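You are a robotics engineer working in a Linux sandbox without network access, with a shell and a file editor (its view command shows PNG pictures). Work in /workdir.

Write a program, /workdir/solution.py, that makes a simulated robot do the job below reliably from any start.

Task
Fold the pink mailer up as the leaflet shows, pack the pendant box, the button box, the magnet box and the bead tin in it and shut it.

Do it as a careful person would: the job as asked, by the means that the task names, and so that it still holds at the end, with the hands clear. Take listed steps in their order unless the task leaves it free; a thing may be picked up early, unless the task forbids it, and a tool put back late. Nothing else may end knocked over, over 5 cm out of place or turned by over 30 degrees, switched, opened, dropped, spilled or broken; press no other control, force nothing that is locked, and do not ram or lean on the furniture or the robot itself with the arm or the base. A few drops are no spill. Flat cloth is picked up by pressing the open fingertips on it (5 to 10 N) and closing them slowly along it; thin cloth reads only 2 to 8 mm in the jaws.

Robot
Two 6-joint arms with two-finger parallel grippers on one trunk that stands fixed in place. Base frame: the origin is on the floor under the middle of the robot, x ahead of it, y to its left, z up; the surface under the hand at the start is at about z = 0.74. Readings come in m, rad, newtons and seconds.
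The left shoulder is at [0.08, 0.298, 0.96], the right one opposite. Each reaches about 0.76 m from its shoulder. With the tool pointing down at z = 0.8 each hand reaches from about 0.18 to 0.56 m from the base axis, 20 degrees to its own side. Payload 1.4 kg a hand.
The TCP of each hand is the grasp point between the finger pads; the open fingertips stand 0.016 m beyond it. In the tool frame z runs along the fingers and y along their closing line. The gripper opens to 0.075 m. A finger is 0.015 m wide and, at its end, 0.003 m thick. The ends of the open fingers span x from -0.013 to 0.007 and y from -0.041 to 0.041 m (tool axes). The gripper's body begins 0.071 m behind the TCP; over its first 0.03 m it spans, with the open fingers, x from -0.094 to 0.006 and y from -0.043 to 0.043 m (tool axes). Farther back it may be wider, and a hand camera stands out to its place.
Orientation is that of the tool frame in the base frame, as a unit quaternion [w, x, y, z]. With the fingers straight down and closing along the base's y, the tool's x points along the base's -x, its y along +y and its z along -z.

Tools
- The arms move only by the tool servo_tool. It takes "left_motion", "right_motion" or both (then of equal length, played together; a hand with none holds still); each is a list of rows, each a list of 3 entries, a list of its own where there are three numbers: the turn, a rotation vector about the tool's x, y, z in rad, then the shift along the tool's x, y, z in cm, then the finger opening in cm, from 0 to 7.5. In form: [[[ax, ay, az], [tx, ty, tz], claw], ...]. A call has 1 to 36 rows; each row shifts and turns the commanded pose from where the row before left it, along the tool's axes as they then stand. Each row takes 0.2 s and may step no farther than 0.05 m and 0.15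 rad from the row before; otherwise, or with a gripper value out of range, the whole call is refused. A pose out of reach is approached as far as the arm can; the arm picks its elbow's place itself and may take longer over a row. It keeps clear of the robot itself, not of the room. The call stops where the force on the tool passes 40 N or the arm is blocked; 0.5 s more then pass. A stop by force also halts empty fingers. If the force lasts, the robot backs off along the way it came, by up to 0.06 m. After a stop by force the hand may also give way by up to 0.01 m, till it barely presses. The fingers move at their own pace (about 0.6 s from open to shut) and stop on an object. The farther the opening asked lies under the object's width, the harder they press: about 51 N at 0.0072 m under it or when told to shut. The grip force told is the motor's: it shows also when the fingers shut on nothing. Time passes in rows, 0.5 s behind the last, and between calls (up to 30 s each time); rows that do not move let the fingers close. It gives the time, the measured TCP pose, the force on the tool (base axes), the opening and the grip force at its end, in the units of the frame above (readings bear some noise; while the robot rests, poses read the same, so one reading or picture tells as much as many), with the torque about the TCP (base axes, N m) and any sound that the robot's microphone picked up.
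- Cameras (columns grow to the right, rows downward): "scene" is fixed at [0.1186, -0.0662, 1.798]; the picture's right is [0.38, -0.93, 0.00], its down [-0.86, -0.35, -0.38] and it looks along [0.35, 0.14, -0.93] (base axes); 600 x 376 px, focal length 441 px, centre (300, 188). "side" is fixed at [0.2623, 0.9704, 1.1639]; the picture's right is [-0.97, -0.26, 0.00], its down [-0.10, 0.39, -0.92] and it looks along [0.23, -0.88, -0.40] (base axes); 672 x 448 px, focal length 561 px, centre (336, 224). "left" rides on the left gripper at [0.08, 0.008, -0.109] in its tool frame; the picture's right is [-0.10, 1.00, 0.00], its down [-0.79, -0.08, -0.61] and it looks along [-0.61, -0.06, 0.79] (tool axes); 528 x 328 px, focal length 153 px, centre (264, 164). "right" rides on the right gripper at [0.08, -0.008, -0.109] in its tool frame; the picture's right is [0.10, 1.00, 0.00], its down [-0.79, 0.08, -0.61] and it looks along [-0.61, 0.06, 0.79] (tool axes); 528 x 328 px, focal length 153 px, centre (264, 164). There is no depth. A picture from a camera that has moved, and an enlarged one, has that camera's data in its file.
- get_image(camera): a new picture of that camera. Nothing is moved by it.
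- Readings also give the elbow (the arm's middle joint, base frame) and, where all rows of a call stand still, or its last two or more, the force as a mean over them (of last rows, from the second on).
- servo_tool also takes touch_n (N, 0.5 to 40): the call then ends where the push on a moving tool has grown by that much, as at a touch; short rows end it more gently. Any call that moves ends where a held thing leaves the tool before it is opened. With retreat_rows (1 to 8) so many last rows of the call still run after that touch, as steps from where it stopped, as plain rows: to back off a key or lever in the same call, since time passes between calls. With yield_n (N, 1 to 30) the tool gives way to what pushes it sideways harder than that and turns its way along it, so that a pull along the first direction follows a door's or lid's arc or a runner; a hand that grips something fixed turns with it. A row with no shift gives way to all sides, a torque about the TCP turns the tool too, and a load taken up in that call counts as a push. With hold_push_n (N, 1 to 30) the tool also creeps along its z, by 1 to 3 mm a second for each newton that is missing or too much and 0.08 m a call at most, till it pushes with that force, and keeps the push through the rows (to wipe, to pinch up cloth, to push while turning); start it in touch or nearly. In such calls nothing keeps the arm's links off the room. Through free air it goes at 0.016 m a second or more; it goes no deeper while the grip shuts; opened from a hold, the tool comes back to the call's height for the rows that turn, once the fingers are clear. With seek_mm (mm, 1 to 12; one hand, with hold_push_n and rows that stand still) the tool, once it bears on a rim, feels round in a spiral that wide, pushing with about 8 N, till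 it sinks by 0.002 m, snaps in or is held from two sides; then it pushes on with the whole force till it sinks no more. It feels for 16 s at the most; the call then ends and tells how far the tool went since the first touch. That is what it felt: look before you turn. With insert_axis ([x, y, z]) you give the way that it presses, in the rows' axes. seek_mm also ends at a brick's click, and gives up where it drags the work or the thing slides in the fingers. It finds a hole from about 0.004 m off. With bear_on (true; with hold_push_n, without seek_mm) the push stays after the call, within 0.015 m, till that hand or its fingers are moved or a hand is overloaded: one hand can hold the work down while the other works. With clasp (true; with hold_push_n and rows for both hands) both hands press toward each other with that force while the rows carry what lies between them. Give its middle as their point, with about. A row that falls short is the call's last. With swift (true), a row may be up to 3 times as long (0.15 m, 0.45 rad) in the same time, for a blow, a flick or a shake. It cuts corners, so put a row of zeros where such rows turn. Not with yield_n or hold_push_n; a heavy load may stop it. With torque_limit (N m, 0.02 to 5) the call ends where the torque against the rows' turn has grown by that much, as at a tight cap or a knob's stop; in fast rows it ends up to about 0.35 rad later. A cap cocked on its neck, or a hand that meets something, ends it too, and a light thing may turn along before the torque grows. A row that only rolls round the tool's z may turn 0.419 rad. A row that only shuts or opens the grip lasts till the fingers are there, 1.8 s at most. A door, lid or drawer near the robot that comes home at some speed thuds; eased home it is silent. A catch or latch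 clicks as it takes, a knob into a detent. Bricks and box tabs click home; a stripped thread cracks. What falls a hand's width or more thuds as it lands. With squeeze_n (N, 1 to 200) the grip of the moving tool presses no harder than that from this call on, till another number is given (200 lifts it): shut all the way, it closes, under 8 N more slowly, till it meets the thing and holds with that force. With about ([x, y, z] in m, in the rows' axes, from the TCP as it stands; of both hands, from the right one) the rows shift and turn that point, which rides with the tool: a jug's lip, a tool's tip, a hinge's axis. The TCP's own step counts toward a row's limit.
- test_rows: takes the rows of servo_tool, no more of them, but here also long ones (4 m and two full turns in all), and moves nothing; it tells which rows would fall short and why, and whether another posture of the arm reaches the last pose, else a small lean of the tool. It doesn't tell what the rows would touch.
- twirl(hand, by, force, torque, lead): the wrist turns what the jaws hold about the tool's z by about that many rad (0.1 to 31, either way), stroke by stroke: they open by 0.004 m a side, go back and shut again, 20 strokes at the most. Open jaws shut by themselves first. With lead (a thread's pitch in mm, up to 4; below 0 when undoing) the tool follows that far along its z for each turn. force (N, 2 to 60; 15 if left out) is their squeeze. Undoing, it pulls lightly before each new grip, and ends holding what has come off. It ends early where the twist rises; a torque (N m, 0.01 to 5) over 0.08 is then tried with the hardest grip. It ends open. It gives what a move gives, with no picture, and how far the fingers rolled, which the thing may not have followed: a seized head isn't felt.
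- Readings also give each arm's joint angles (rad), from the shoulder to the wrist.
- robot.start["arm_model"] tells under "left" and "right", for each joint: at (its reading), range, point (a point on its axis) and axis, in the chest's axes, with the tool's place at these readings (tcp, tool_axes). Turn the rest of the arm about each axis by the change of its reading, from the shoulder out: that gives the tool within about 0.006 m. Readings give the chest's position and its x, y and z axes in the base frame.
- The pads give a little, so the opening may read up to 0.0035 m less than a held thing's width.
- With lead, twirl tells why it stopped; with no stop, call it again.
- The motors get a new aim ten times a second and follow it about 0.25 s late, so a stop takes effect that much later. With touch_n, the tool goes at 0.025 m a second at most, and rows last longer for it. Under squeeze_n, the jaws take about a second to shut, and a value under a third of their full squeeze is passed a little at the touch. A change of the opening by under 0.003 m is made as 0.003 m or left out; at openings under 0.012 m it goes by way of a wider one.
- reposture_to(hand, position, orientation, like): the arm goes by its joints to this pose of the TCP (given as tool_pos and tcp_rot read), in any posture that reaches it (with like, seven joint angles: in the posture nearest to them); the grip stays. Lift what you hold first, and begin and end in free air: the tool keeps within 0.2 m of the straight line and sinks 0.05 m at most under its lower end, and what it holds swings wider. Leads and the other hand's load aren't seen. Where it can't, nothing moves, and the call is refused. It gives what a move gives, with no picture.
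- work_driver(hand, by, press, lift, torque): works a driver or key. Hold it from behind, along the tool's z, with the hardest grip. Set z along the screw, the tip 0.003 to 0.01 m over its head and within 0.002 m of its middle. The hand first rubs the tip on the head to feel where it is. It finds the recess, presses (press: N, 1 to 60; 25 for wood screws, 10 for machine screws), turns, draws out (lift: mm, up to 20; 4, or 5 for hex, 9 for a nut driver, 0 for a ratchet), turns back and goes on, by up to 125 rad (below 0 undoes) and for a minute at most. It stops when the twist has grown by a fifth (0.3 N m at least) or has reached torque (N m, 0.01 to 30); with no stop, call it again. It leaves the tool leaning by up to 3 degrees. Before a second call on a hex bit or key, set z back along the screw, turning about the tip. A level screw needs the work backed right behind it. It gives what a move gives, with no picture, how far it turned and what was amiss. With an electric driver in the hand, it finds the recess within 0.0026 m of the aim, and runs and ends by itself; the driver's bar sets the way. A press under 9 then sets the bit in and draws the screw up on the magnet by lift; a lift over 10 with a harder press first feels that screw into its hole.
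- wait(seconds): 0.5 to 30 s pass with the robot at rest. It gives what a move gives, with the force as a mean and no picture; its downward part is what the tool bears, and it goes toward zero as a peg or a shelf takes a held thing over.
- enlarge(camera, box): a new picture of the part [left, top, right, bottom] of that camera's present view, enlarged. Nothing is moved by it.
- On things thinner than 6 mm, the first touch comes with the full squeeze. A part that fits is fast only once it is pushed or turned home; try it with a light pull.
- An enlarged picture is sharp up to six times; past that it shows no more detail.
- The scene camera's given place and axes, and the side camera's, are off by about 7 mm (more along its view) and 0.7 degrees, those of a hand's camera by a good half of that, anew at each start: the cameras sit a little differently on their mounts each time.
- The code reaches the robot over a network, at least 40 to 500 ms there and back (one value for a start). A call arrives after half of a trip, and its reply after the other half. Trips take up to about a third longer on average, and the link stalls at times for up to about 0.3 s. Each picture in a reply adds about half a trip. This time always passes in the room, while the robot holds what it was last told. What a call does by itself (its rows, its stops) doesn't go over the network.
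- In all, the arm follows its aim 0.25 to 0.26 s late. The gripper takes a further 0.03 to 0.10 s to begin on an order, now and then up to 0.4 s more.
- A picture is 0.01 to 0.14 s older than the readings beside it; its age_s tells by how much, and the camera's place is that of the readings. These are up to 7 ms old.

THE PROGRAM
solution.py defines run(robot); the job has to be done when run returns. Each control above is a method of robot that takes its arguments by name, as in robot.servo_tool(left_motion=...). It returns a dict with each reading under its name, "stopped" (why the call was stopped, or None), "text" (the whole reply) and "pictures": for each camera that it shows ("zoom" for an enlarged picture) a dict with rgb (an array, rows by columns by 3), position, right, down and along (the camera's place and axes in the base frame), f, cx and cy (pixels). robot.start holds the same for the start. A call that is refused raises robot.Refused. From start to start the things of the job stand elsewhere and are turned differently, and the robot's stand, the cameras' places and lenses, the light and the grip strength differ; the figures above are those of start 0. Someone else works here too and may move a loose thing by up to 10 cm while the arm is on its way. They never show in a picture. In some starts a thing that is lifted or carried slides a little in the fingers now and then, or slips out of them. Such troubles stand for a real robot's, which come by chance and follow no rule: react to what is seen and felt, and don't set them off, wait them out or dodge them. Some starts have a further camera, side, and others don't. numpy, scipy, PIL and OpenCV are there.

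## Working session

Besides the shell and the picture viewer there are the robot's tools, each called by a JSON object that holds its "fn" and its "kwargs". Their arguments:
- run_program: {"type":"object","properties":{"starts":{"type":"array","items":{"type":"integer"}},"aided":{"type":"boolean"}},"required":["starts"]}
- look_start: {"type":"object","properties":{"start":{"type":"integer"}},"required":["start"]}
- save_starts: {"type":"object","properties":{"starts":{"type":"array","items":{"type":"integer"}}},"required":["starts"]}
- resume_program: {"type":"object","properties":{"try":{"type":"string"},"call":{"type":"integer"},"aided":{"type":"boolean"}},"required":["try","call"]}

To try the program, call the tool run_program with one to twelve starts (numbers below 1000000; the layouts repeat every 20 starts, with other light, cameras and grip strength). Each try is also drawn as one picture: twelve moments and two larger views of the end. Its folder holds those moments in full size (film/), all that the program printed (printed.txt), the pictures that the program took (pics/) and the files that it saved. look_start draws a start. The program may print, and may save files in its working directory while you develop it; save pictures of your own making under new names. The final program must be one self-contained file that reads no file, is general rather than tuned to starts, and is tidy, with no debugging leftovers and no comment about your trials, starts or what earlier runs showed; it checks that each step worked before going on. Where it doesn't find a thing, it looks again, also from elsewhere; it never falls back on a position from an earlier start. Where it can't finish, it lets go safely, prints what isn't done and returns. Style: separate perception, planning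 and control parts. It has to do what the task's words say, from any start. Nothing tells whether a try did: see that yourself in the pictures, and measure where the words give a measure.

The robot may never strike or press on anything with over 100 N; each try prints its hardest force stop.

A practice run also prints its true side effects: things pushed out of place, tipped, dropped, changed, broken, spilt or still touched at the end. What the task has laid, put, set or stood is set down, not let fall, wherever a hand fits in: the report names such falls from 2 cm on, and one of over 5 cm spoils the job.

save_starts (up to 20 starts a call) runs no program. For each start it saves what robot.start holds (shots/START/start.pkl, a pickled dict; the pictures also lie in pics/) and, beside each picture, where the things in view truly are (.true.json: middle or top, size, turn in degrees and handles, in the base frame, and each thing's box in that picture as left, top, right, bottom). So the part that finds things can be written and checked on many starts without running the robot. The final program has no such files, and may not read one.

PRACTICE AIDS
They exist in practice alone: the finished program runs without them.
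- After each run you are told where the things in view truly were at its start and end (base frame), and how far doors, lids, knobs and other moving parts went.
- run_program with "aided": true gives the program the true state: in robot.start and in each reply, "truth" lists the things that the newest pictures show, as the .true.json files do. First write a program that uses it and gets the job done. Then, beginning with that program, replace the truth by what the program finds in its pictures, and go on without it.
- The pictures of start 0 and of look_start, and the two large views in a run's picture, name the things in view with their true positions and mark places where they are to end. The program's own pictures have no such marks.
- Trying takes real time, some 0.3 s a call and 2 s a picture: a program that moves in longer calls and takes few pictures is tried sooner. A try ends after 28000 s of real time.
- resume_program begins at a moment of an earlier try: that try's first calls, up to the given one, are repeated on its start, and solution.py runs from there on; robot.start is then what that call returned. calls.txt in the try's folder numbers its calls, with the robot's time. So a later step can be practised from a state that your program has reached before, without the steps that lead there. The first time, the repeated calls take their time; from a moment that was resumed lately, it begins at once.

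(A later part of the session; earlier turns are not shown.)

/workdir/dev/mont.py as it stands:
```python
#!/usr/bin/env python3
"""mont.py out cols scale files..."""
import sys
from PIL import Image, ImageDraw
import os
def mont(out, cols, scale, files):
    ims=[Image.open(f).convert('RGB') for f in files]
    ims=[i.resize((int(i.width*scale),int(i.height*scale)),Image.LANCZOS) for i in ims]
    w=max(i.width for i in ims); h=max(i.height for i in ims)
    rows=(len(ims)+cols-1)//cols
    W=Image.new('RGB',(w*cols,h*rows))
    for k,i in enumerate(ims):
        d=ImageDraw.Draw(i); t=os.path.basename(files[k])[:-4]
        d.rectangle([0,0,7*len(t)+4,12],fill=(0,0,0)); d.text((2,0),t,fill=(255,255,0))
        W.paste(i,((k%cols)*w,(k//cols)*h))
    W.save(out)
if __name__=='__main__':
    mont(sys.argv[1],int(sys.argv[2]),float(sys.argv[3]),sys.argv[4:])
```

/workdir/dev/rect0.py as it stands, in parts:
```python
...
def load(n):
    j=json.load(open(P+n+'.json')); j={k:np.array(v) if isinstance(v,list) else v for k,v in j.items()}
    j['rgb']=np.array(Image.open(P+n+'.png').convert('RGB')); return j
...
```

{"fn": "run_program", "kwargs": {"starts": [0]}}

```text
start 0: the program crashed; ended at 22 s after 26 calls; force stops 0; side effects: none; picture: runs/003_start0/film.png
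truly, at the start (base frame, m): pink mailer middle [0.404, 0.18, 0.741], turned -75.0 degrees; pendant box middle [0.603, 0.42, 0.748], turned 7.0 degrees; pink mailer inside top [0.408, 0.181, 0.743], turned -75.0 degrees; button box middle [0.437, 0.498, 0.748], turned -37.0 degrees; magnet box middle [0.436, -0.228, 0.748], turned -112.0 degrees; bead tin middle [0.577, -0.066, 0.748], turned 3.0 degrees; pink mailer left front ear middle [0.291, 0.256, 0.741], turned to -0.0 degrees (shut 90.0, open 0.0); pink mailer left outer wall middle [0.371, 0.298, 0.741], turned to -0.0 degrees (shut 90.0, open 0.0); pink mailer left wall top middle [0.36, 0.338, 0.741], turned to 0.0 degrees (shut 90.0, open 0.0); pink mailer front wall middle [0.317, 0.156, 0.741], turned to -0.0 degrees (shut 90.0, open 0.0); pink mailer left inner wall middle [0.349, 0.377, 0.741], turned to 0.0 degrees (shut 90.0, open 0.0); pink mailer left back ear middle [0.462, 0.303, 0.741], turned to 0.0 degrees (shut 90.0, open 0.0); pink mailer back wall middle [0.491, 0.204, 0.741], turned to -0.0 degrees (shut 90.0, open 0.0); pink mailer right front ear middle [0.346, 0.057, 0.741], turned to -0.0 degrees (shut 90.0, open 0.0); pink mailer right outer wall middle [0.436, 0.062, 0.741], turned to -0.0 degrees (shut 90.0, open 0.0); pink mailer left lid wing middle [0.548, 0.324, 0.741], turned to 0.0 degrees (shut 90.0, open 0.0)
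truly, at the end (base frame, m): pink mailer middle [0.404, 0.18, 0.741], turned -75.0 degrees; pendant box middle [0.603, 0.42, 0.748], turned 7.0 degrees; pink mailer inside top [0.408, 0.181, 0.743], turned -75.0 degrees; button box middle [0.437, 0.498, 0.748], turned -37.0 degrees; magnet box middle [0.436, -0.228, 0.748], turned -112.0 degrees; bead tin middle [0.577, -0.066, 0.748], turned 3.0 degrees; pink mailer left inner wall middle [0.349, 0.377, 0.741], turned to 0.0 degrees (shut 90.0, open 0.0); pink mailer left wall top middle [0.36, 0.338, 0.741], turned to 0.0 degrees (shut 90.0, open 0.0); pink mailer left outer wall middle [0.371, 0.298, 0.741], turned to -0.0 degrees (shut 90.0, open 0.0); pink mailer left back ear middle [0.462, 0.303, 0.741], turned to 0.0 degrees (shut 90.0, open 0.0); pink mailer left front ear middle [0.291, 0.256, 0.741], turned to -0.0 degrees (shut 90.0, open 0.0); pink mailer left lid wing middle [0.548, 0.324, 0.741], turned to 0.0 degrees (shut 90.0, open 0.0); pink mailer back wall middle [0.491, 0.204, 0.741], turned to -0.0 degrees (shut 90.0, open 0.0); pink mailer front wall middle [0.317, 0.156, 0.741], turned to -0.0 degrees (shut 90.0, open 0.0); pink mailer lid middle [0.576, 0.227, 0.741], turned to -0.0 degrees (shut 90.0, open 0.0); pink mailer tuck flap middle [0.657, 0.25, 0.741], turned to -0.0 degrees (shut 90.0, open 0.0)
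truly, parts that move: pink mailer left front ear turns from 90 (shut) to 0 (open) degrees: -0 at the start, -0 to -0 on the way, -0 at the end; pink mailer left outer wall turns from 90 (shut) to 0 (open) degrees: -0 at the start, -0 to -0 on the way, -0 at the end; pink mailer left wall top turns from 90 (shut) to 0 (open) degrees: 0 at the start, 0 to 0 on the way, 0 at the end; pink mailer front wall turns from 90 (shut) to 0 (open) degrees: -0 at the start, -0 to -0 on the way, -0 at the end; pink mailer left inner wall turns from 90 (shut) to 0 (open) degrees: 0 at the start, 0 to 0 on the way, 0 at the end; pink mailer left back ear turns from 90 (shut) to 0 (open) degrees: 0 at the start, 0 to 0 on the way, 0 at the end; pink mailer back wall turns from 90 (shut) to 0 (open) degrees: -0 at the start, -0 to -0 on the way, -0 at the end; pink mailer right front ear turns from 90 (shut) to 0 (open) degrees: -0 at the start, -0 to -0 on the way, -0 at the end
3] [ 0.    0.12 75.05] [-0.4, -1.1, 0.4] [0.01, 0.02, -0.05] 0.075 None
([0, 0, 0], {}) 16.2 [0.3141, 0.5189, 0.8271] [ 0.12 -0.12 75.46] [0.2, 0.4, 0.5] [-0.01, -0.03, 0.03] 0.0 None
([0, 0, 0], {}) 18.7 [0.3132, 0.5183, 0.8263] [-0.11  0.23  0.  ] [1.2, 0.3, -0.4] [0.04, 0.03, 0.01] 0.0 None
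([0, 0, -5], {}) 20.0 [0.3144, 0.5187, 0.7777] [ 0.11  0.   -0.11] [0.0, 0.2, 1.5] [-0.01, 0.01, 0.03] 0.0 None
([0, 0, -4], {'touch_n': 4}) 21.8 [0.314, 0.5197, 0.7566] [0.11 0.11 0.  ] [0.2, -0.2, 0.9] [0.0, -0.02, 0.01] 0.0 stopped in row 6 (left hand): the force on the tool changed by as much as was asked; the commanded pose now lies on the row's line, as far along as the tool got
time: 21.8
left_tool_pos: [0.314, 0.5197, 0.7566]
left_tcp_rot: [-0.001, 0.0, 1.0, 0.001]
left_contact_force: [0.2, -0.2, 0.9]
left_moment: [0.0, -0.02, 0.01]
left_grip_width: 0.0
left_grip_force: 39.2
left_joint angles: [-0.634, 0.67, 0.0, 1.881, 0.59, 1.574, -0.634]
left_elbow: [0.2081, 0.4088, 1.167]
right_tool_pos: [0.3029, -0.3851, 0.9494]
right_tcp_rot: [-0.002, 0.002, 1.0, -0.003]
right_contact_force: [-0.5, 0.1, -0.8]
right_moment: [-0.01, -0.03, -0.02]
right_grip_width: 0.075
right_grip_force: 0.1
right_joint angles: [-0.284, 0.112, 0.0, 1.829, 1.203, 1.578, -0.281]
right_elbow: [0.107, -0.314, 1.222]
left joints allow a turn about the tool's z of: [1.396, -2.793]
chest position: [-0.0003, -0.0001, 0.9598]
chest axes: [[1.0, 0.0, 0.0], [0.0, 1.0, 0.0], [0.0, 0.0, 1.0]]
stopped in row 6 (left hand): the force on the tool changed by as much as was asked; the commanded pose now lies on the row's line, as far along as the tool got
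Traceback (most recent call last):
  File "solution.py", line 40, in run
    zoom('side',P+[0,0,-.07],40)
    ~~~~^^^^^^^^^^^^^^^^^^^^^^^^
  File "solution.py", line 18, in zoom
    u=proj(s['pictures'][c],X); robot.enlarge(camera=c,box=[int(u[0]-w*1.5),int(u[1]-w),int(u[0]+w*1.5),int(u[1]+w)])
                                ~~~~~~~~~~~~~^^^^^^^^^^^^^^^^^^^^^^^^^^^^^^^^^^^^^^^^^^^^^^^^^^^^^^^^^^^^^^^^^^^^^^^^
Refused: 449 is not a number from 0 to 448
```

```bash
cd /workdir; head -24 runs/003_start0/printed.txt; P=runs/003_start0/pics; ls $P; python3 dev/mont.py pics/m.png 3 1 $P/0[1-9]*_*.png
```

```text
start 0.0 [0.2902, 0.2686, 0.9515] [ 0.11 -0.11 -0.11] [-0.4, 0.4, 0.5] [0.02, -0.01, 0.02] 0.075 None
([2, 25, -12], {}) 2.2 [0.3089, 0.5185, 0.8317] [0.34 0.11 0.  ] [-1.8, -1.1, 0.2] [0.04, 0.01, 0.02] 0.075 None
([0, 0, 0], {}) 3.2 [0.3089, 0.5186, 0.8317] [0.46 0.11 0.  ] [-1.0, -0.8, 0.2] [0.03, 0.01, 0.01] 0.075 None
([0, 0, 0], {}) 4.2 [0.3089, 0.5186, 0.8317] [0.46 0.11 0.  ] [-0.7, -0.8, 0.8] [0.02, 0.03, 0.01] 0.075 None
([0.1, 0, 0], {}) 4.9 [0.3105, 0.5195, 0.8322] [0.46 0.   0.  ] [-1.3, -1.1, 0.6] [0.01, 0.0, 0.02] 0.075 None
([0.1, 0, 0], {}) 5.7 [0.3113, 0.5198, 0.8318] [ 0.46  0.   -0.11] [-0.9, -0.9, -0.5] [0.04, 0.01, -0.01] 0.075 None
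([0.1, 0, 0], {}) 6.5 [0.3126, 0.5193, 0.8311] [ 0.46  0.   -0.23] [-1.1, -0.4, 0.7] [0.04, -0.01, -0.01] 0.075 None
([0.1, 0, 0], {}) 7.2 [0.3133, 0.5199, 0.8318] [ 0.46  0.   -0.23] [-0.6, -0.8, 0.8] [-0.01, 0.03, 0.02] 0.075 None
([0, 0, -0.1], {}) 8.0 [0.3137, 0.5197, 0.8303] [ 0.46  0.11 -0.23] [0.5, -0.4, 0.4] [0.0, 0.01, -0.04] 0.075 None
([0, 0, -0.1], {}) 8.8 [0.3136, 0.5197, 0.8304] [ 0.46  0.11 -0.23] [-0.9, -0.2, 0.1] [0.05, 0.02, -0.01] 0.075 None
([0, 0, -0.1], {}) 9.5 [0.3134, 0.5195, 0.8293] [ 0.46  0.11 -0.23] [-0.7, -0.3, 0.4] [0.0, 0.0, -0.01] 0.075 None
([0, 0, -0.1], {}) 10.3 [0.3132, 0.5195, 0.8282] [ 0.46  0.11 -0.23] [0.9, 0.1, 1.0] [-0.01, 0.03, 0.0] 0.075 None
([0, 0, 0], {}) 12.0 [0.3136, 0.5184, 0.8262] [  0.12   0.   -28.38] [0.2, 0.5, -0.4] [0.01, 0.01, 0.02] 0.075 None
([0, 0, 0], {}) 14.2 [0.3141, 0.5174, 0.8263] [ 0.    0.12 75.05] [-0.4, -1.1, 0.4] [0.01, 0.02, -0.05] 0.075 None
([0, 0, 0], {}) 16.2 [0.3141, 0.5189, 0.8271] [ 0.12 -0.12 75.46] [0.2, 0.4, 0.5] [-0.01, -0.03, 0.03] 0.0 None
([0, 0, 0], {}) 18.7 [0.3132, 0.5183, 0.8263] [-0.11  0.23  0.  ] [1.2, 0.3, -0.4] [0.04, 0.03, 0.01] 0.0 None
([0, 0, -5], {}) 20.0 [0.3144, 0.5187, 0.7777] [ 0.11  0.   -0.11] [0.0, 0.2, 1.5] [-0.01, 0.01, 0.03] 0.0 None
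([0, 0, -4], {'touch_n': 4}) 21.8 [0.314, 0.5197, 0.7566] [0.11 0.11 0.  ] [0.2, -0.2, 0.9] [0.0, -0.02, 0.01] 0.0 stopped in row 6 (left hand): the force on the tool changed by as much as was asked; the commanded pose now lies on the row's line, as far along as the tool got
time: 21.8
left_tool_pos: [0.314, 0.5197, 0.7566]
left_tcp_rot: [-0.001, 0.0, 1.0, 0.001]
left_contact_force: [0.2, -0.2, 0.9]
left_moment: [0.0, -0.02, 0.01]
left_grip_width: 0.0
000_left.json
000_left.png
000_right.json
000_right.png
000_scene.json
000_scene.png
000_side.json
000_side.png
013_zoom.json
013_zoom.png
014_left.json
014_left.png
015_zoom.json
015_zoom.png
019_zoom.json
019_zoom.png
021_zoom.json
021_zoom.png
022_zoom.json
022_zoom.png
023_zoom.json
023_zoom.png
026_zoom.json
026_zoom.png
```

View /workdir/pics/m.png

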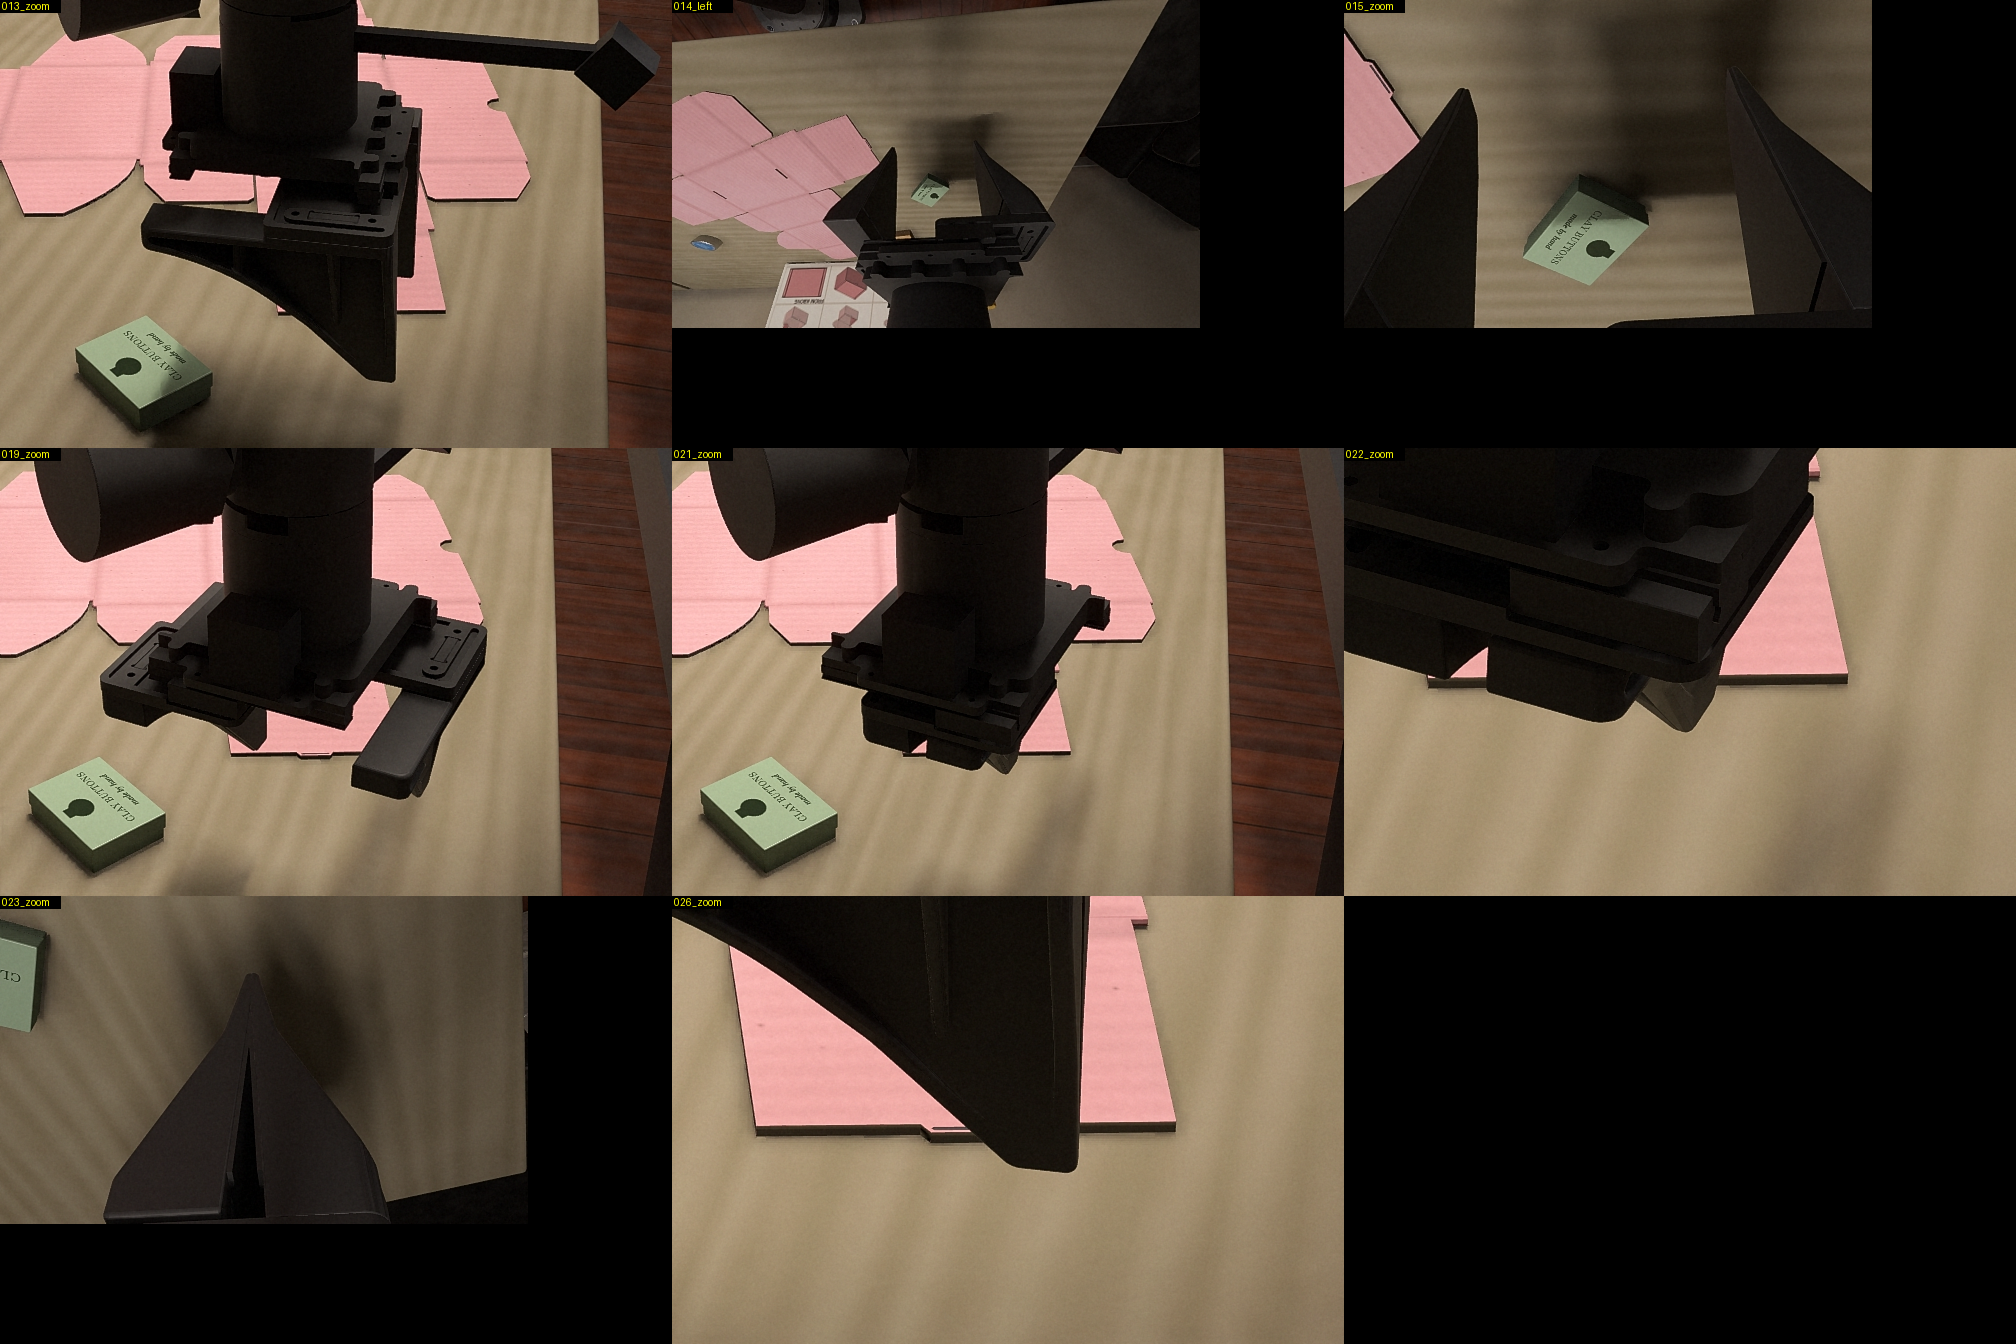

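```bash
cd /workdir; cat > dev/kin0.py <<'EOF'
import pickle,numpy as np
np.set_printoptions(precision=4,suppress=True,linewidth=200)
from scipy.spatial.transform import Rotation as Rot
for s in (0,1,5):
  d=pickle.load(open(f'shots/{s}/start.pkl','rb'))
  for h in('left','right'):
    m=d['arm_model'][h]; pts=np.array(m['point']); ax=np.array(m['axis']); q=np.array(m['at']); tcp=np.array(m['tcp']); T=np.array(m['tool_axes']).T
    tgt=[0,0,0,np.pi/2,np.pi/2,np.pi/2,0]
    R=np.eye(3); t=np.zeros(3); P=[];A=[]
    for i in range(7):
        P.append(R@pts[i]+t); A.append(R@ax[i])
        Ri=Rot.from_rotvec(ax[i]*(tgt[i]-q[i])).as_matrix()
        t=R@(pts[i]-Ri@pts[i])+t; R=R@Ri
    print(h); print(np.c_[np.array(P),np.array(A)]); print(R@tcp+t, (R@T).ravel())
EOF
python3 dev/kin0.py | head -40
```

```text
left
[[ 0.06    0.3    -0.0409  0.      0.     -1.    ]
 [ 0.08    0.3     0.      0.      1.      0.    ]
 [ 0.08    0.3     0.      0.      0.      0.    ]
 [ 0.08    0.2999  0.264   0.      1.      0.    ]
 [ 0.325   0.3     0.324   0.      1.     -0.    ]
 [ 0.3645  0.2999  0.2499  1.     -0.     -0.0002]
 [ 0.325   0.3     0.2147  0.0001 -0.0001  1.    ]]
[0.281  0.3    0.0836] [-1.      0.     -0.0001  0.      1.      0.0001  0.0001  0.0001 -1.    ]
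right
[[ 0.06   -0.3    -0.0409  0.      0.      1.    ]
 [ 0.08   -0.3     0.      0.      1.      0.    ]
 [ 0.08   -0.3     0.      0.      0.      0.    ]
 [ 0.08   -0.3     0.264   0.      1.      0.    ]
 [ 0.3251 -0.3     0.324   0.      1.     -0.    ]
 [ 0.3645 -0.3     0.25   -1.      0.      0.0001]
 [ 0.325  -0.3     0.2147 -0.     -0.     -1.    ]]
[ 0.281  -0.3     0.0837] [-1.  0. -0. -0.  1. -0.  0. -0. -1.]
left
[[ 0.06    0.3    -0.0409  0.      0.     -1.    ]
 [ 0.08    0.3     0.      0.      1.      0.    ]
 [ 0.08    0.3     0.      0.      0.      0.    ]
 [ 0.08    0.3     0.264   0.      1.      0.    ]
 [ 0.325   0.3     0.324   0.      1.     -0.    ]
 [ 0.3645  0.3     0.25    1.     -0.     -0.    ]
 [ 0.325   0.3     0.2147  0.0001 -0.      1.    ]]
[0.2809 0.3    0.0837] [-1.      0.     -0.0001  0.      1.      0.      0.0001  0.     -1.    ]
right
[[ 0.06   -0.3    -0.0409  0.      0.      1.    ]
 [ 0.08   -0.3    -0.      0.      1.      0.    ]
 [ 0.08   -0.3    -0.      0.      0.      0.    ]
 [ 0.08   -0.3     0.264   0.      1.     -0.    ]
 [ 0.325  -0.3     0.324   0.      1.     -0.    ]
 [ 0.3644 -0.3     0.25   -1.      0.     -0.    ]
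 [ 0.325  -0.3     0.2147  0.      0.     -1.    ]]
[ 0.281  -0.3     0.0837] [-1. -0.  0. -0.  1.  0.  0.  0. -1.]
left
[[ 0.06    0.3    -0.0409  0.      0.     -1.    ]
 [ 0.08    0.3    -0.     -0.      1.      0.    ]
 [ 0.08    0.3    -0.      0.      0.      0.    ]
```

```bash
cd /workdir; cat > dev/lib0.py <<'EOF'
import re, json, time, os, pickle
import numpy as np
from scipy.spatial.transform import Rotation as Rot
np.set_printoptions(precision=4,suppress=True,linewidth=200)
HANDS=('left','right'); SIDE={'left':1,'right':-1}
R0=np.diag([-1.,1,-1])
def q2R(q): return Rot.from_quat([q[1],q[2],q[3],q[0]]).as_matrix()
def rx(a): return Rot.from_rotvec([a,0,0]).as_matrix()
def ry(a): return Rot.from_rotvec([0,a,0]).as_matrix()
def rz(a): return Rot.from_rotvec([0,0,a]).as_matrix()
def rv(v): return Rot.from_rotvec(np.asarray(v,float)).as_matrix()
def unit(v): v=np.asarray(v,float); return v/np.linalg.norm(v)
rad=np.radians; deg=np.degrees
def frame(z,x):
    z=unit(z); x=unit(np.asarray(x,float)-z*(z@np.asarray(x,float))); return np.c_[x,np.cross(z,x),z]
LO=np.array([-2.58,-1.536,0.035,-1.536,-1.536,-2.059]); HI=np.array([2.58,2.059,3.054,1.536,1.536,2.059])
def ik(hand,p,R):
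    W=p-R@[0.044,0,0.1663]-[0.06,0.3*SIDE[hand],0.96]
    a=np.arctan2(W[1],W[0]); M=rz(-a)@R@R0
    phi,b,c=Rot.from_matrix(M).as_euler('YXZ')
    r=np.hypot(W[0],W[1])-0.02+0.074*np.sin(phi); z=W[2]+0.074*np.cos(phi)
    L1,L2,off=0.264,np.hypot(.245,.06),np.arctan2(.06,.245)
    D=np.hypot(r,z); cs=(D*D-L1*L1-L2*L2)/(2*L1*L2)
    e=np.arccos(np.clip(cs,-1,1))
    q2=np.arctan2(r,z)-np.arctan2(L2*np.sin(e),L1+L2*np.cos(e)); q3=e+off
    q4=phi-q2-q3+np.pi
    q=np.array([a,q2,q3,q4,b,c])
    return q,min((q-LO).min(),(HI-q).min(),(L1+L2-D)*10)
def proj(p,X):
    d=np.array(X)-p['position']; z=d@p['along']
    return np.stack([p['cx']+p['f']*(d@p['right'])/z, p['cy']+p['f']*(d@p['down'])/z],-1)
class Rig:
    def __init__(s,robot):
        s.robot=robot; s.r=robot.start; s.cmd={}; s.grip={}; s.n=0
        for h in HANDS: s.cmd[h]=s.pose(h); s.grip[h]=s.r[h+'_grip_width']
        s.cams=dict(robot.start['pictures']); s.truth=s.r.get('truth'); s.log=[]
    def pose(s,h): return np.array(s.r[h+'_tool_pos']),q2R(s.r[h+'_tcp_rot'])
    def force(s,h): return np.array(s.r[h+'_contact_force'])
    def sync(s,h): s.cmd[h]=s.pose(h)
    def call(s,name,**k):
        r=getattr(s.robot,name)(**k); s.n+=1
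        if 'left_tool_pos' in r: s.r=r
        if r.get('truth'): s.truth=r['truth']
        return r
    def move(s,left=None,right=None,v=0.15,w=0.6,**opts):
        ways={h:x for h,x in (('left',left),('right',right)) if x}
        cur={h:s.cmd[h]+(s.grip[h],) for h in ways}; seq={h:[cur[h]] for h in ways}
        for i in range(max(len(x) for x in ways.values())):
            nxt={}; n=1
            for h,x in ways.items():
                t=x[min(i,len(x)-1)]; p0,Ra,g0=cur[h]
                p=p0 if t[0] is None else np.array(t[0],float); R=Ra if len(t)<2 or t[1] is None else t[1]; g=g0 if len(t)<3 or t[2] is None else t[2]
                nxt[h]=(p,R,g); a=Rot.from_matrix(Ra.T@R).magnitude()
                n=max(n,int(np.ceil(np.linalg.norm(p-p0)/min(v*.2,.049)-1e-6)),int(np.ceil(a/min(w*.2,.148)-1e-6)))
            for h in ways:
                p0,Ra,g0=cur[h]; p,R,g=nxt[h]; a=Rot.from_matrix(Ra.T@R).as_rotvec()
                for k in range(1,n+1): seq[h].append((p0+(p-p0)*k/n,Ra@rv(a*k/n),g))
            cur=nxt
        for h in ways:
            mg=min(ik(h,p,R)[1] for p,R,g in seq[h])
            if mg<0: print('  !! IK margin',h,round(mg,2),ik(h,*seq[h][-1][:2])[0])
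        N=len(next(iter(seq.values())))-1; i=0
        while i<N:
            j=min(N,i+36); args={}
            for h in ways:
                args[h+'_motion']=[[Rot.from_matrix(a[1].T@b[1]).as_rotvec().tolist(),(100*a[1].T@(b[0]-a[0])).tolist(),float(np.clip(b[2]*100,0,7.5))] for a,b in zip(seq[h][i:j],seq[h][i+1:j+1])]
            r=s.call('servo_tool',**args,**opts)
            extra=[l for l in r['text'].split('\n') if not re.match(r'(time|left_|right_|chest|left joints|right joints)',l)]
            if extra: print('  [%d]'%s.n,extra)
            if r['stopped']:
                m=re.search(r'row (\d+)',r['stopped']); k=i+int(m.group(1)) if m else j
                for h in ways:
                    a,b=seq[h][k-1],seq[h][k]; d=b[0]-a[0]; p,R=s.pose(h)
                    t=(p-a[0])@d/(d@d) if d@d>1e-12 else 1
                    s.cmd[h]=(a[0]+d*t,R if Rot.from_matrix(a[1].T@b[1]).magnitude()>1e-3 else b[1]); s.grip[h]=b[2]
                return r['stopped']
            for h in ways: s.cmd[h]=seq[h][j][:2]; s.grip[h]=seq[h][j][2]
            i=j
        return None
    def go(s,h,*ways,**k): return s.move(**{h:list(ways)},**k)
    def by(s,h,d,g=None,**k): return s.go(h,(s.cmd[h][0]+np.array(d),None,g),**k)
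    def zoom(s,c,X,size):
        p=s.cams[c]; u=proj(p,X); H,W=p['rgb'].shape[:2]
        hh=min(H/2,size/2*p['f']/np.linalg.norm(np.array(X)-p['position'])); hw=hh*W/H
        u=np.clip(u,[hw,hh],[W-hw,H-hh])
        return s.call('enlarge',camera=c,box=[int(u[0]-hw),int(u[1]-hh),int(u[0]+hw),int(u[1]+hh)])['pictures']['zoom']
    def pic(s,c): return s.call('get_image',camera=c)['pictures'][c]
    def thing(s,n): return next((t for t in s.truth if t['name']==n),None)
    def mailer(s):
        m=s.thing('pink mailer'); c=np.array(m['centre']); c[2]=0.74; return c,rz(rad(m['yaw']))
    def angles(s):
        return ' '.join('%s=%.0f'%(''.join(w[0] for w in t['name'].split()[2:]).upper(),t['now']) for t in sorted(s.truth,key=lambda t:t['name']) if 'now' in t and abs(t['now'])>.7)
    def say(s,tag,h=None):
        m=s.thing('pink mailer') if s.truth else None
        o='%d t%.0f %s |'%(s.n,s.r['time'],tag)
        for k in ([h] if h else HANDS): o+=' %s err %s F %s |'%(k[0],np.round((s.pose(k)[0]-s.cmd[k][0])*1000,1),s.force(k))
        if m: o+=' %s %s t%s %s'%(m['centre'],m['yaw'],m['tilt'],s.angles())
        print(o,flush=True)
EOF
cat > dev/mk.sh <<'EOF'
#!/bin/bash
# mk.sh files... -> solution.py
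cd /workdir; cat "$@" > solution.py; python3 -m py_compile solution.py
EOF
chmod +x dev/mk.sh
cat > dev/e1.py <<'EOF'
def run(robot):
    g=Rig(robot); c,M=g.mailer()
    W=lambda x,y,z: c+M@np.array([x,y,z])/1000
    D=lambda x,y,z: M@np.array([x,y,z],float)
    TIP=np.array([0.002,0,0.016])
    def at(X,R,grip=None): return (X-R@TIP,R,grip)
    # right holds the right edge of the base, left lifts the front wall
    Rr=frame(D(-0.5,0,-1),D(-1,0,0)*-1)
    Rl=frame(D(0.3,0.3,-1),D(-1,0,0))
    print(ik('right',*at(W(70,0,3),Rr)[:2]),ik('left',*at(W(-40,-140,3),Rl)[:2]))
    g.move(left=[at(W(-40,-145,60),Rl,0)],right=[at(W(70,0,60),Rr,0)],v=.2)
    g.pic('left'); g.pic('right')
    g.by('right',[0,0,-.04]); g.by('right',[0,0,-.04],touch_n=5); g.say('touch'); print(g.pose('right')[0]+Rr@TIP)
    for i in range(4):
        g.by('right',[0,0,-.002]); g.say('press')
    g.by('left',[0,0,-.04]); g.by('left',[0,0,-.04],touch_n=4); g.say('touch'); print(g.pose('left')[0]+Rl@TIP)
    g.pic('left')
    g.by('left',[0,0,.0005])
    g.by('left',D(0,.03,0),touch_n=4,v=.02); g.say('edge');  print(M.T@(g.pose('left')[0]+Rl@TIP-c))
    g.zoom('side',W(-40,-110,20),.15)
    g.by('left',D(0,.002,0)); g.say('edge')
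    p0=g.cmd['left'][0].copy()
    for a in (5,10,20):
        g.go('left',(p0+D(0,77*(1-np.cos(rad(a)))+a*.2,77*np.sin(rad(a)))/1000,),v=.03); g.say('lift %d'%a)
    g.zoom('side',W(-40,-110,20),.15)
    g.pic('left')
EOF
dev/mk.sh dev/lib0.py dev/e1.py
```

```text
(no output)
```

{"fn": "run_program", "kwargs": {"starts": [16], "aided": true}}

```text
start 16: the program ran to its end; ended at 25 s after 21 calls; force stops 0; side effects: order box is still touched; picture: runs/004_start16/film.png
truly, at the start (base frame, m): pink mailer middle [0.384, 0.004, 0.741], turned -94.0 degrees; pendant box middle [0.564, 0.199, 0.748], turned 64.0 degrees; pink mailer inside top [0.388, 0.003, 0.743], turned -94.0 degrees; button box middle [0.535, 0.317, 0.748], turned 130.0 degrees; magnet box middle [0.49, -0.245, 0.748], turned 169.0 degrees; bead tin middle [0.35, -0.351, 0.748], turned 58.0 degrees; pink mailer left inner wall middle [0.396, 0.208, 0.741], turned to 0.0 degrees (shut 90.0, open 0.0); pink mailer left wall top middle [0.394, 0.167, 0.741], turned to 0.0 degrees (shut 90.0, open 0.0); pink mailer right inner wall middle [0.371, -0.201, 0.741], turned to 0.0 degrees (shut 90.0, open 0.0); pink mailer left front ear middle [0.302, 0.112, 0.741], turned to -0.0 degrees (shut 90.0, open 0.0); pink mailer left outer wall middle [0.391, 0.125, 0.741], turned to -0.0 degrees (shut 90.0, open 0.0); pink mailer right wall top middle [0.374, -0.16, 0.741], turned to 0.0 degrees (shut 90.0, open 0.0)
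truly, at the end (base frame, m): pink mailer middle [0.384, 0.004, 0.741], turned -94.0 degrees; pendant box middle [0.564, 0.199, 0.748], turned 64.0 degrees; pink mailer inside top [0.388, 0.003, 0.743], turned -94.0 degrees; button box middle [0.535, 0.317, 0.748], turned 130.0 degrees; magnet box middle [0.49, -0.245, 0.748], turned 169.0 degrees; bead tin middle [0.35, -0.351, 0.748], turned 58.0 degrees; pink mailer right outer wall middle [0.376, -0.118, 0.742], turned to 0.0 degrees (shut 90.0, open 0.0); pink mailer left front ear middle [0.303, 0.112, 0.742], turned to -0.0 degrees (shut 90.0, open 0.0); pink mailer front wall middle [0.295, 0.01, 0.742], turned to 0.0 degrees (shut 90.0, open 0.0); pink mailer right wall top middle [0.373, -0.16, 0.742], turned to -0.0 degrees (shut 90.0, open 0.0); pink mailer right back ear middle [0.466, -0.105, 0.742], turned to 0.0 degrees (shut 90.0, open 0.0); pink mailer right front ear middle [0.289, -0.093, 0.742], turned to 0.0 degrees (shut 90.0, open 0.0); pink mailer back wall middle [0.474, -0.002, 0.741], turned to -0.0 degrees (shut 90.0, open 0.0); pink mailer right inner wall middle [0.371, -0.201, 0.742], turned to -0.0 degrees (shut 90.0, open 0.0); pink mailer left outer wall middle [0.392, 0.125, 0.741], turned to -0.0 degrees (shut 90.0, open 0.0); pink mailer left wall top middle [0.395, 0.167, 0.741], turned to -0.0 degrees (shut 90.0, open 0.0)
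truly, parts that move: pink mailer left inner wall turns from 90 (shut) to 0 (open) degrees: 0 at the start, 0 to 0 on the way, 0 at the end; pink mailer left wall top turns from 90 (shut) to 0 (open) degrees: 0 at the start, 0 to 0 on the way, -0 at the end; pink mailer right inner wall turns from 90 (shut) to 0 (open) degrees: 0 at the start, 0 to 0 on the way, -0 at the end; pink mailer left front ear turns from 90 (shut) to 0 (open) degrees: -0 at the start, -0 to -0 on the way, -0 at the end; pink mailer left outer wall turns from 90 (shut) to 0 (open) degrees: -0 at the start, -0 to -0 on the way, -0 at the end; pink mailer right wall top turns from 90 (shut) to 0 (open) degrees: 0 at the start, 0 to 0 on the way, -0 at the end; pink mailer right outer wall turns from 90 (shut) to 0 (open) degrees: -0 at the start, -0 to -0 on the way, 0 at the end; pink mailer front wall turns from 90 (shut) to 0 (open) degrees: -0 at the start, -0 to -0 on the way, 0 at the end
(array([0.5499, 0.613 , 1.9827, 0.2632, 0.3726, 0.8975]), np.float64(1.0712642474426979)) (array([-1.0562,  0.3589,  2.4791, -0.0904,  0.078 , -0.6413]), np.float64(0.5748602807582963))
  [1] ["left hand out of reach, approached as far as the arm can: row 15 (row 15: the arm would meet the robot's body; short by 0.013 m and 0.052 rad)"]
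  [5] ["stopped in row 2 (right hand): the force on the tool changed by as much as was asked; the commanded pose now lies on the row's line, as far along as the tool got"]
5 t8 touch | l err [ 1.3 13.1  4.2] F [ 0.   0.1 -0.9] | r err [0.2 1.2 0. ] F [-0.6 -0.6  2.7] | [0.384, 0.004, 0.741] -94.0 t0 
[ 0.3793 -0.0646  0.7458]
6 t9 press | l err [ 1.3 13.1  4.2] F [-0.4 -0.6 -0.5] | r err [0.2 1.  1.6] F [-2.  -0.7  4.5] | [0.384, 0.004, 0.741] -94.0 t0 
7 t10 press | l err [ 1.3 13.1  4.2] F [-0.1 -0.8 -1. ] | r err [0.2 0.8 3. ] F [-2.4 -1.9  9.4] | [0.384, 0.004, 0.741] -94.0 t0 
8 t11 press | l err [ 1.3 13.1  4.2] F [ 0.5 -0.1 -1.2] | r err [-0.1  0.9  4.6] F [-2.5 -2.1 12.3] | [0.384, 0.004, 0.741] -94.0 t0 
9 t12 press | l err [ 1.3 13.1  4.2] F [0.2 0.8 0. ] | r err [-0.9  1.5  6.1] F [-3.3 -4.3 18.5] | [0.384, 0.004, 0.741] -94.0 t0 
  [11] ["stopped in row 2 (left hand): the force on the tool changed by as much as was asked; the commanded pose now lies on the row's line, as far along as the tool got"]
11 t15 touch | l err [ 1.2 13.1  0. ] F [-0.5 -1.   0.4] | r err [-0.5  1.8  7.7] F [ 0.4 -1.6  5.4] | [0.384, 0.004, 0.741] -94.0 t0 
[0.2434 0.0671 0.7445]
  [14] ["stopped in row 5 (left hand): the force on the tool changed by as much as was asked; the commanded pose now lies on the row's line, as far along as the tool got"]
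14 t19 edge | l err [ 0.9 13.3 -0.3] F [ 0.  -0.9  4.4] | r err [-0.2  2.   8.3] F [-0.7 -0.6  0.3] | [0.384, 0.004, 0.741] -94.0 t0 
[-0.0534 -0.1356  0.0047]
16 t20 edge | l err [-0.6 13.8 -0.4] F [-2.6  1.   3.9] | r err [-0.2  2.   8.3] F [-0.5 -0.2  0.7] | [0.384, 0.004, 0.741] -94.0 t0 
17 t22 lift 5 | l err [ 1.  12.1 -1.2] F [ 1.2 -2.  -1.6] | r err [-0.2  2.   8.3] F [ 0.5 -1.   0.9] | [0.384, 0.004, 0.741] -94.0 t0 
18 t23 lift 10 | l err [ 2.2 13.2 -1.1] F [-0.6  0.  -1.6] | r err [-0.2  2.   8.3] F [ 0.   0.3 -0.4] | [0.384, 0.004, 0.741] -94.0 t0 
19 t24 lift 20 | l err [ 2.4 13.2 -1.4] F [-0.6 -0.2 -0.7] | r err [-0.1  2.1  8.3] F [ 0.  -0.3  0.2] | [0.384, 0.004, 0.741] -94.0 t0
```

```bash
cd /workdir; P=runs/004_start16/pics; python3 dev/mont.py pics/m.png 3 1 $P/00[1-9]_*.png $P/0[1-9]*_*.png
```

```text
(no output)
```

View /workdir/pics/m.png

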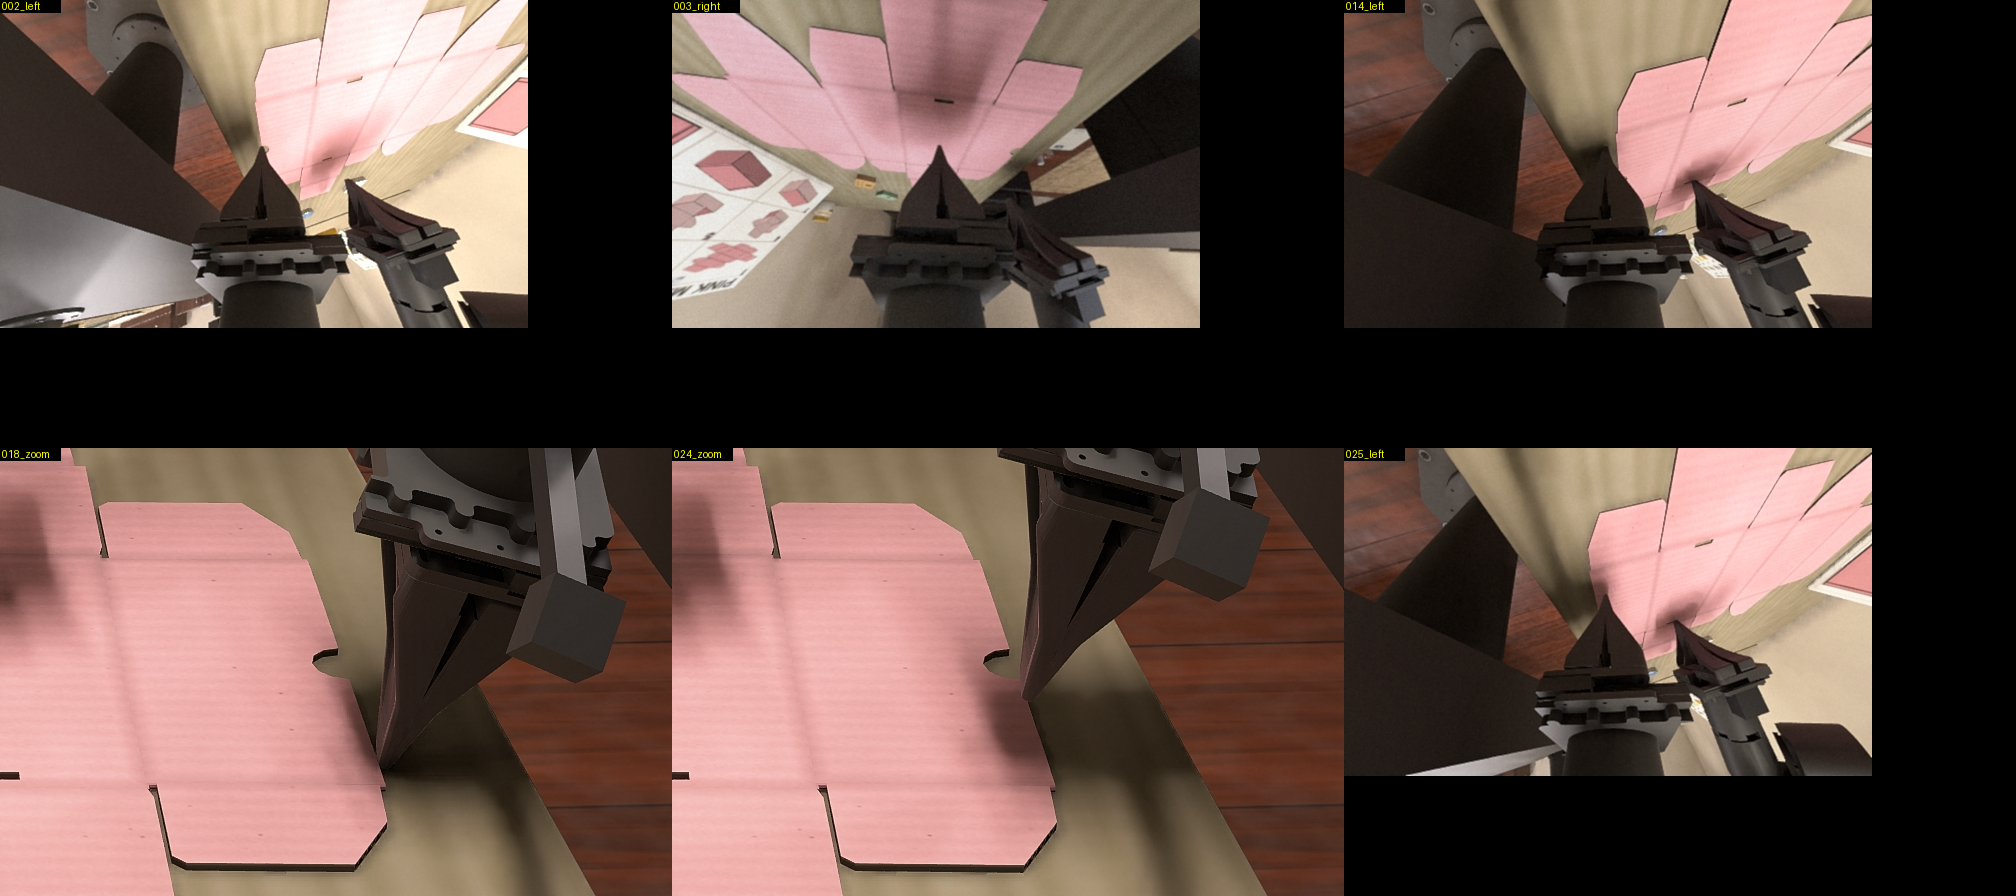

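```bash
cd /workdir; python3 - <<'EOF'
s=open('dev/lib0.py').read()
s=s.replace("""            for h in ways: s.cmd[h]=seq[h][j][:2]; s.grip[h]=seq[h][j][2]
""","""            for h in ways:
                s.cmd[h]=seq[h][j][:2]; s.grip[h]=seq[h][j][2]
                if h+' hand out of reach' in r['text']: s.sync(h)
""")
s+='''    def bear(s,h,f,rows=5):
        R=s.cmd[h][1]
        r=s.call('servo_tool',**{h+'_motion':[[[0,0,0],[0,0,0],s.grip[h]*100]]*rows},hold_push_n=f,bear_on=True,insert_axis=(R.T@[0,0,-1]).tolist())
        extra=[l for l in r['text'].split('\\n') if not re.match(r'(time|left_|right_|chest|left joints|right joints)',l)]
        print('  bear',extra)
'''
open('dev/lib0.py','w').write(s)
EOF
cat > dev/e1.py <<'EOF'
def run(robot):
    g=Rig(robot); c,M=g.mailer()
    W=lambda x,y,z: c+M@np.array([x,y,z])/1000
    D=lambda x,y,z: M@np.array([x,y,z],float)
    TIP=np.array([0.002,0,0.016])
    def at(X,R,grip=None): return (X-R@TIP,R,grip)
    def tip(h): p,R=g.pose(h); return np.round(M.T@(p+R@TIP-c)*1000,1)
    Rr=frame(D(-0.5,0,-1),D(-1,0,0)*-1)
    Rl=frame(D(0.3,0.1,-1),D(-1,0,0))
    g.move(left=[at(W(-40,-140,40),Rl,0)],right=[at(W(65,0,40),Rr,0)],v=.2)
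    g.by('right',[0,0,-.025]); g.by('right',[0,0,-.04],touch_n=5); g.say('touch'); print(tip('right'))
    g.bear('right',15); g.say('bear')
    g.by('left',[0,0,-.025]); g.by('left',[0,0,-.04],touch_n=4); g.say('touch'); print(tip('left'))
    g.by('left',[0,0,.0])
    for i in range(8):
        g.by('left',D(0,.002,0),v=.02); g.say('edge');  print(tip('left'))
    g.zoom('side',W(-40,-110,20),.1)
    p0=g.cmd['left'][0].copy()
    for a in (2,4,6,10,20,30):
        g.go('left',(p0+D(0,77*(1-np.cos(rad(a)))+a*.1,77*np.sin(rad(a)))/1000,),v=.03); g.say('lift %d'%a); print(tip('left'))
        if a in (6,30): g.zoom('side',W(-40,-110,20),.1)
EOF
dev/mk.sh dev/lib0.py dev/e1.py
```

```text
(no output)
```

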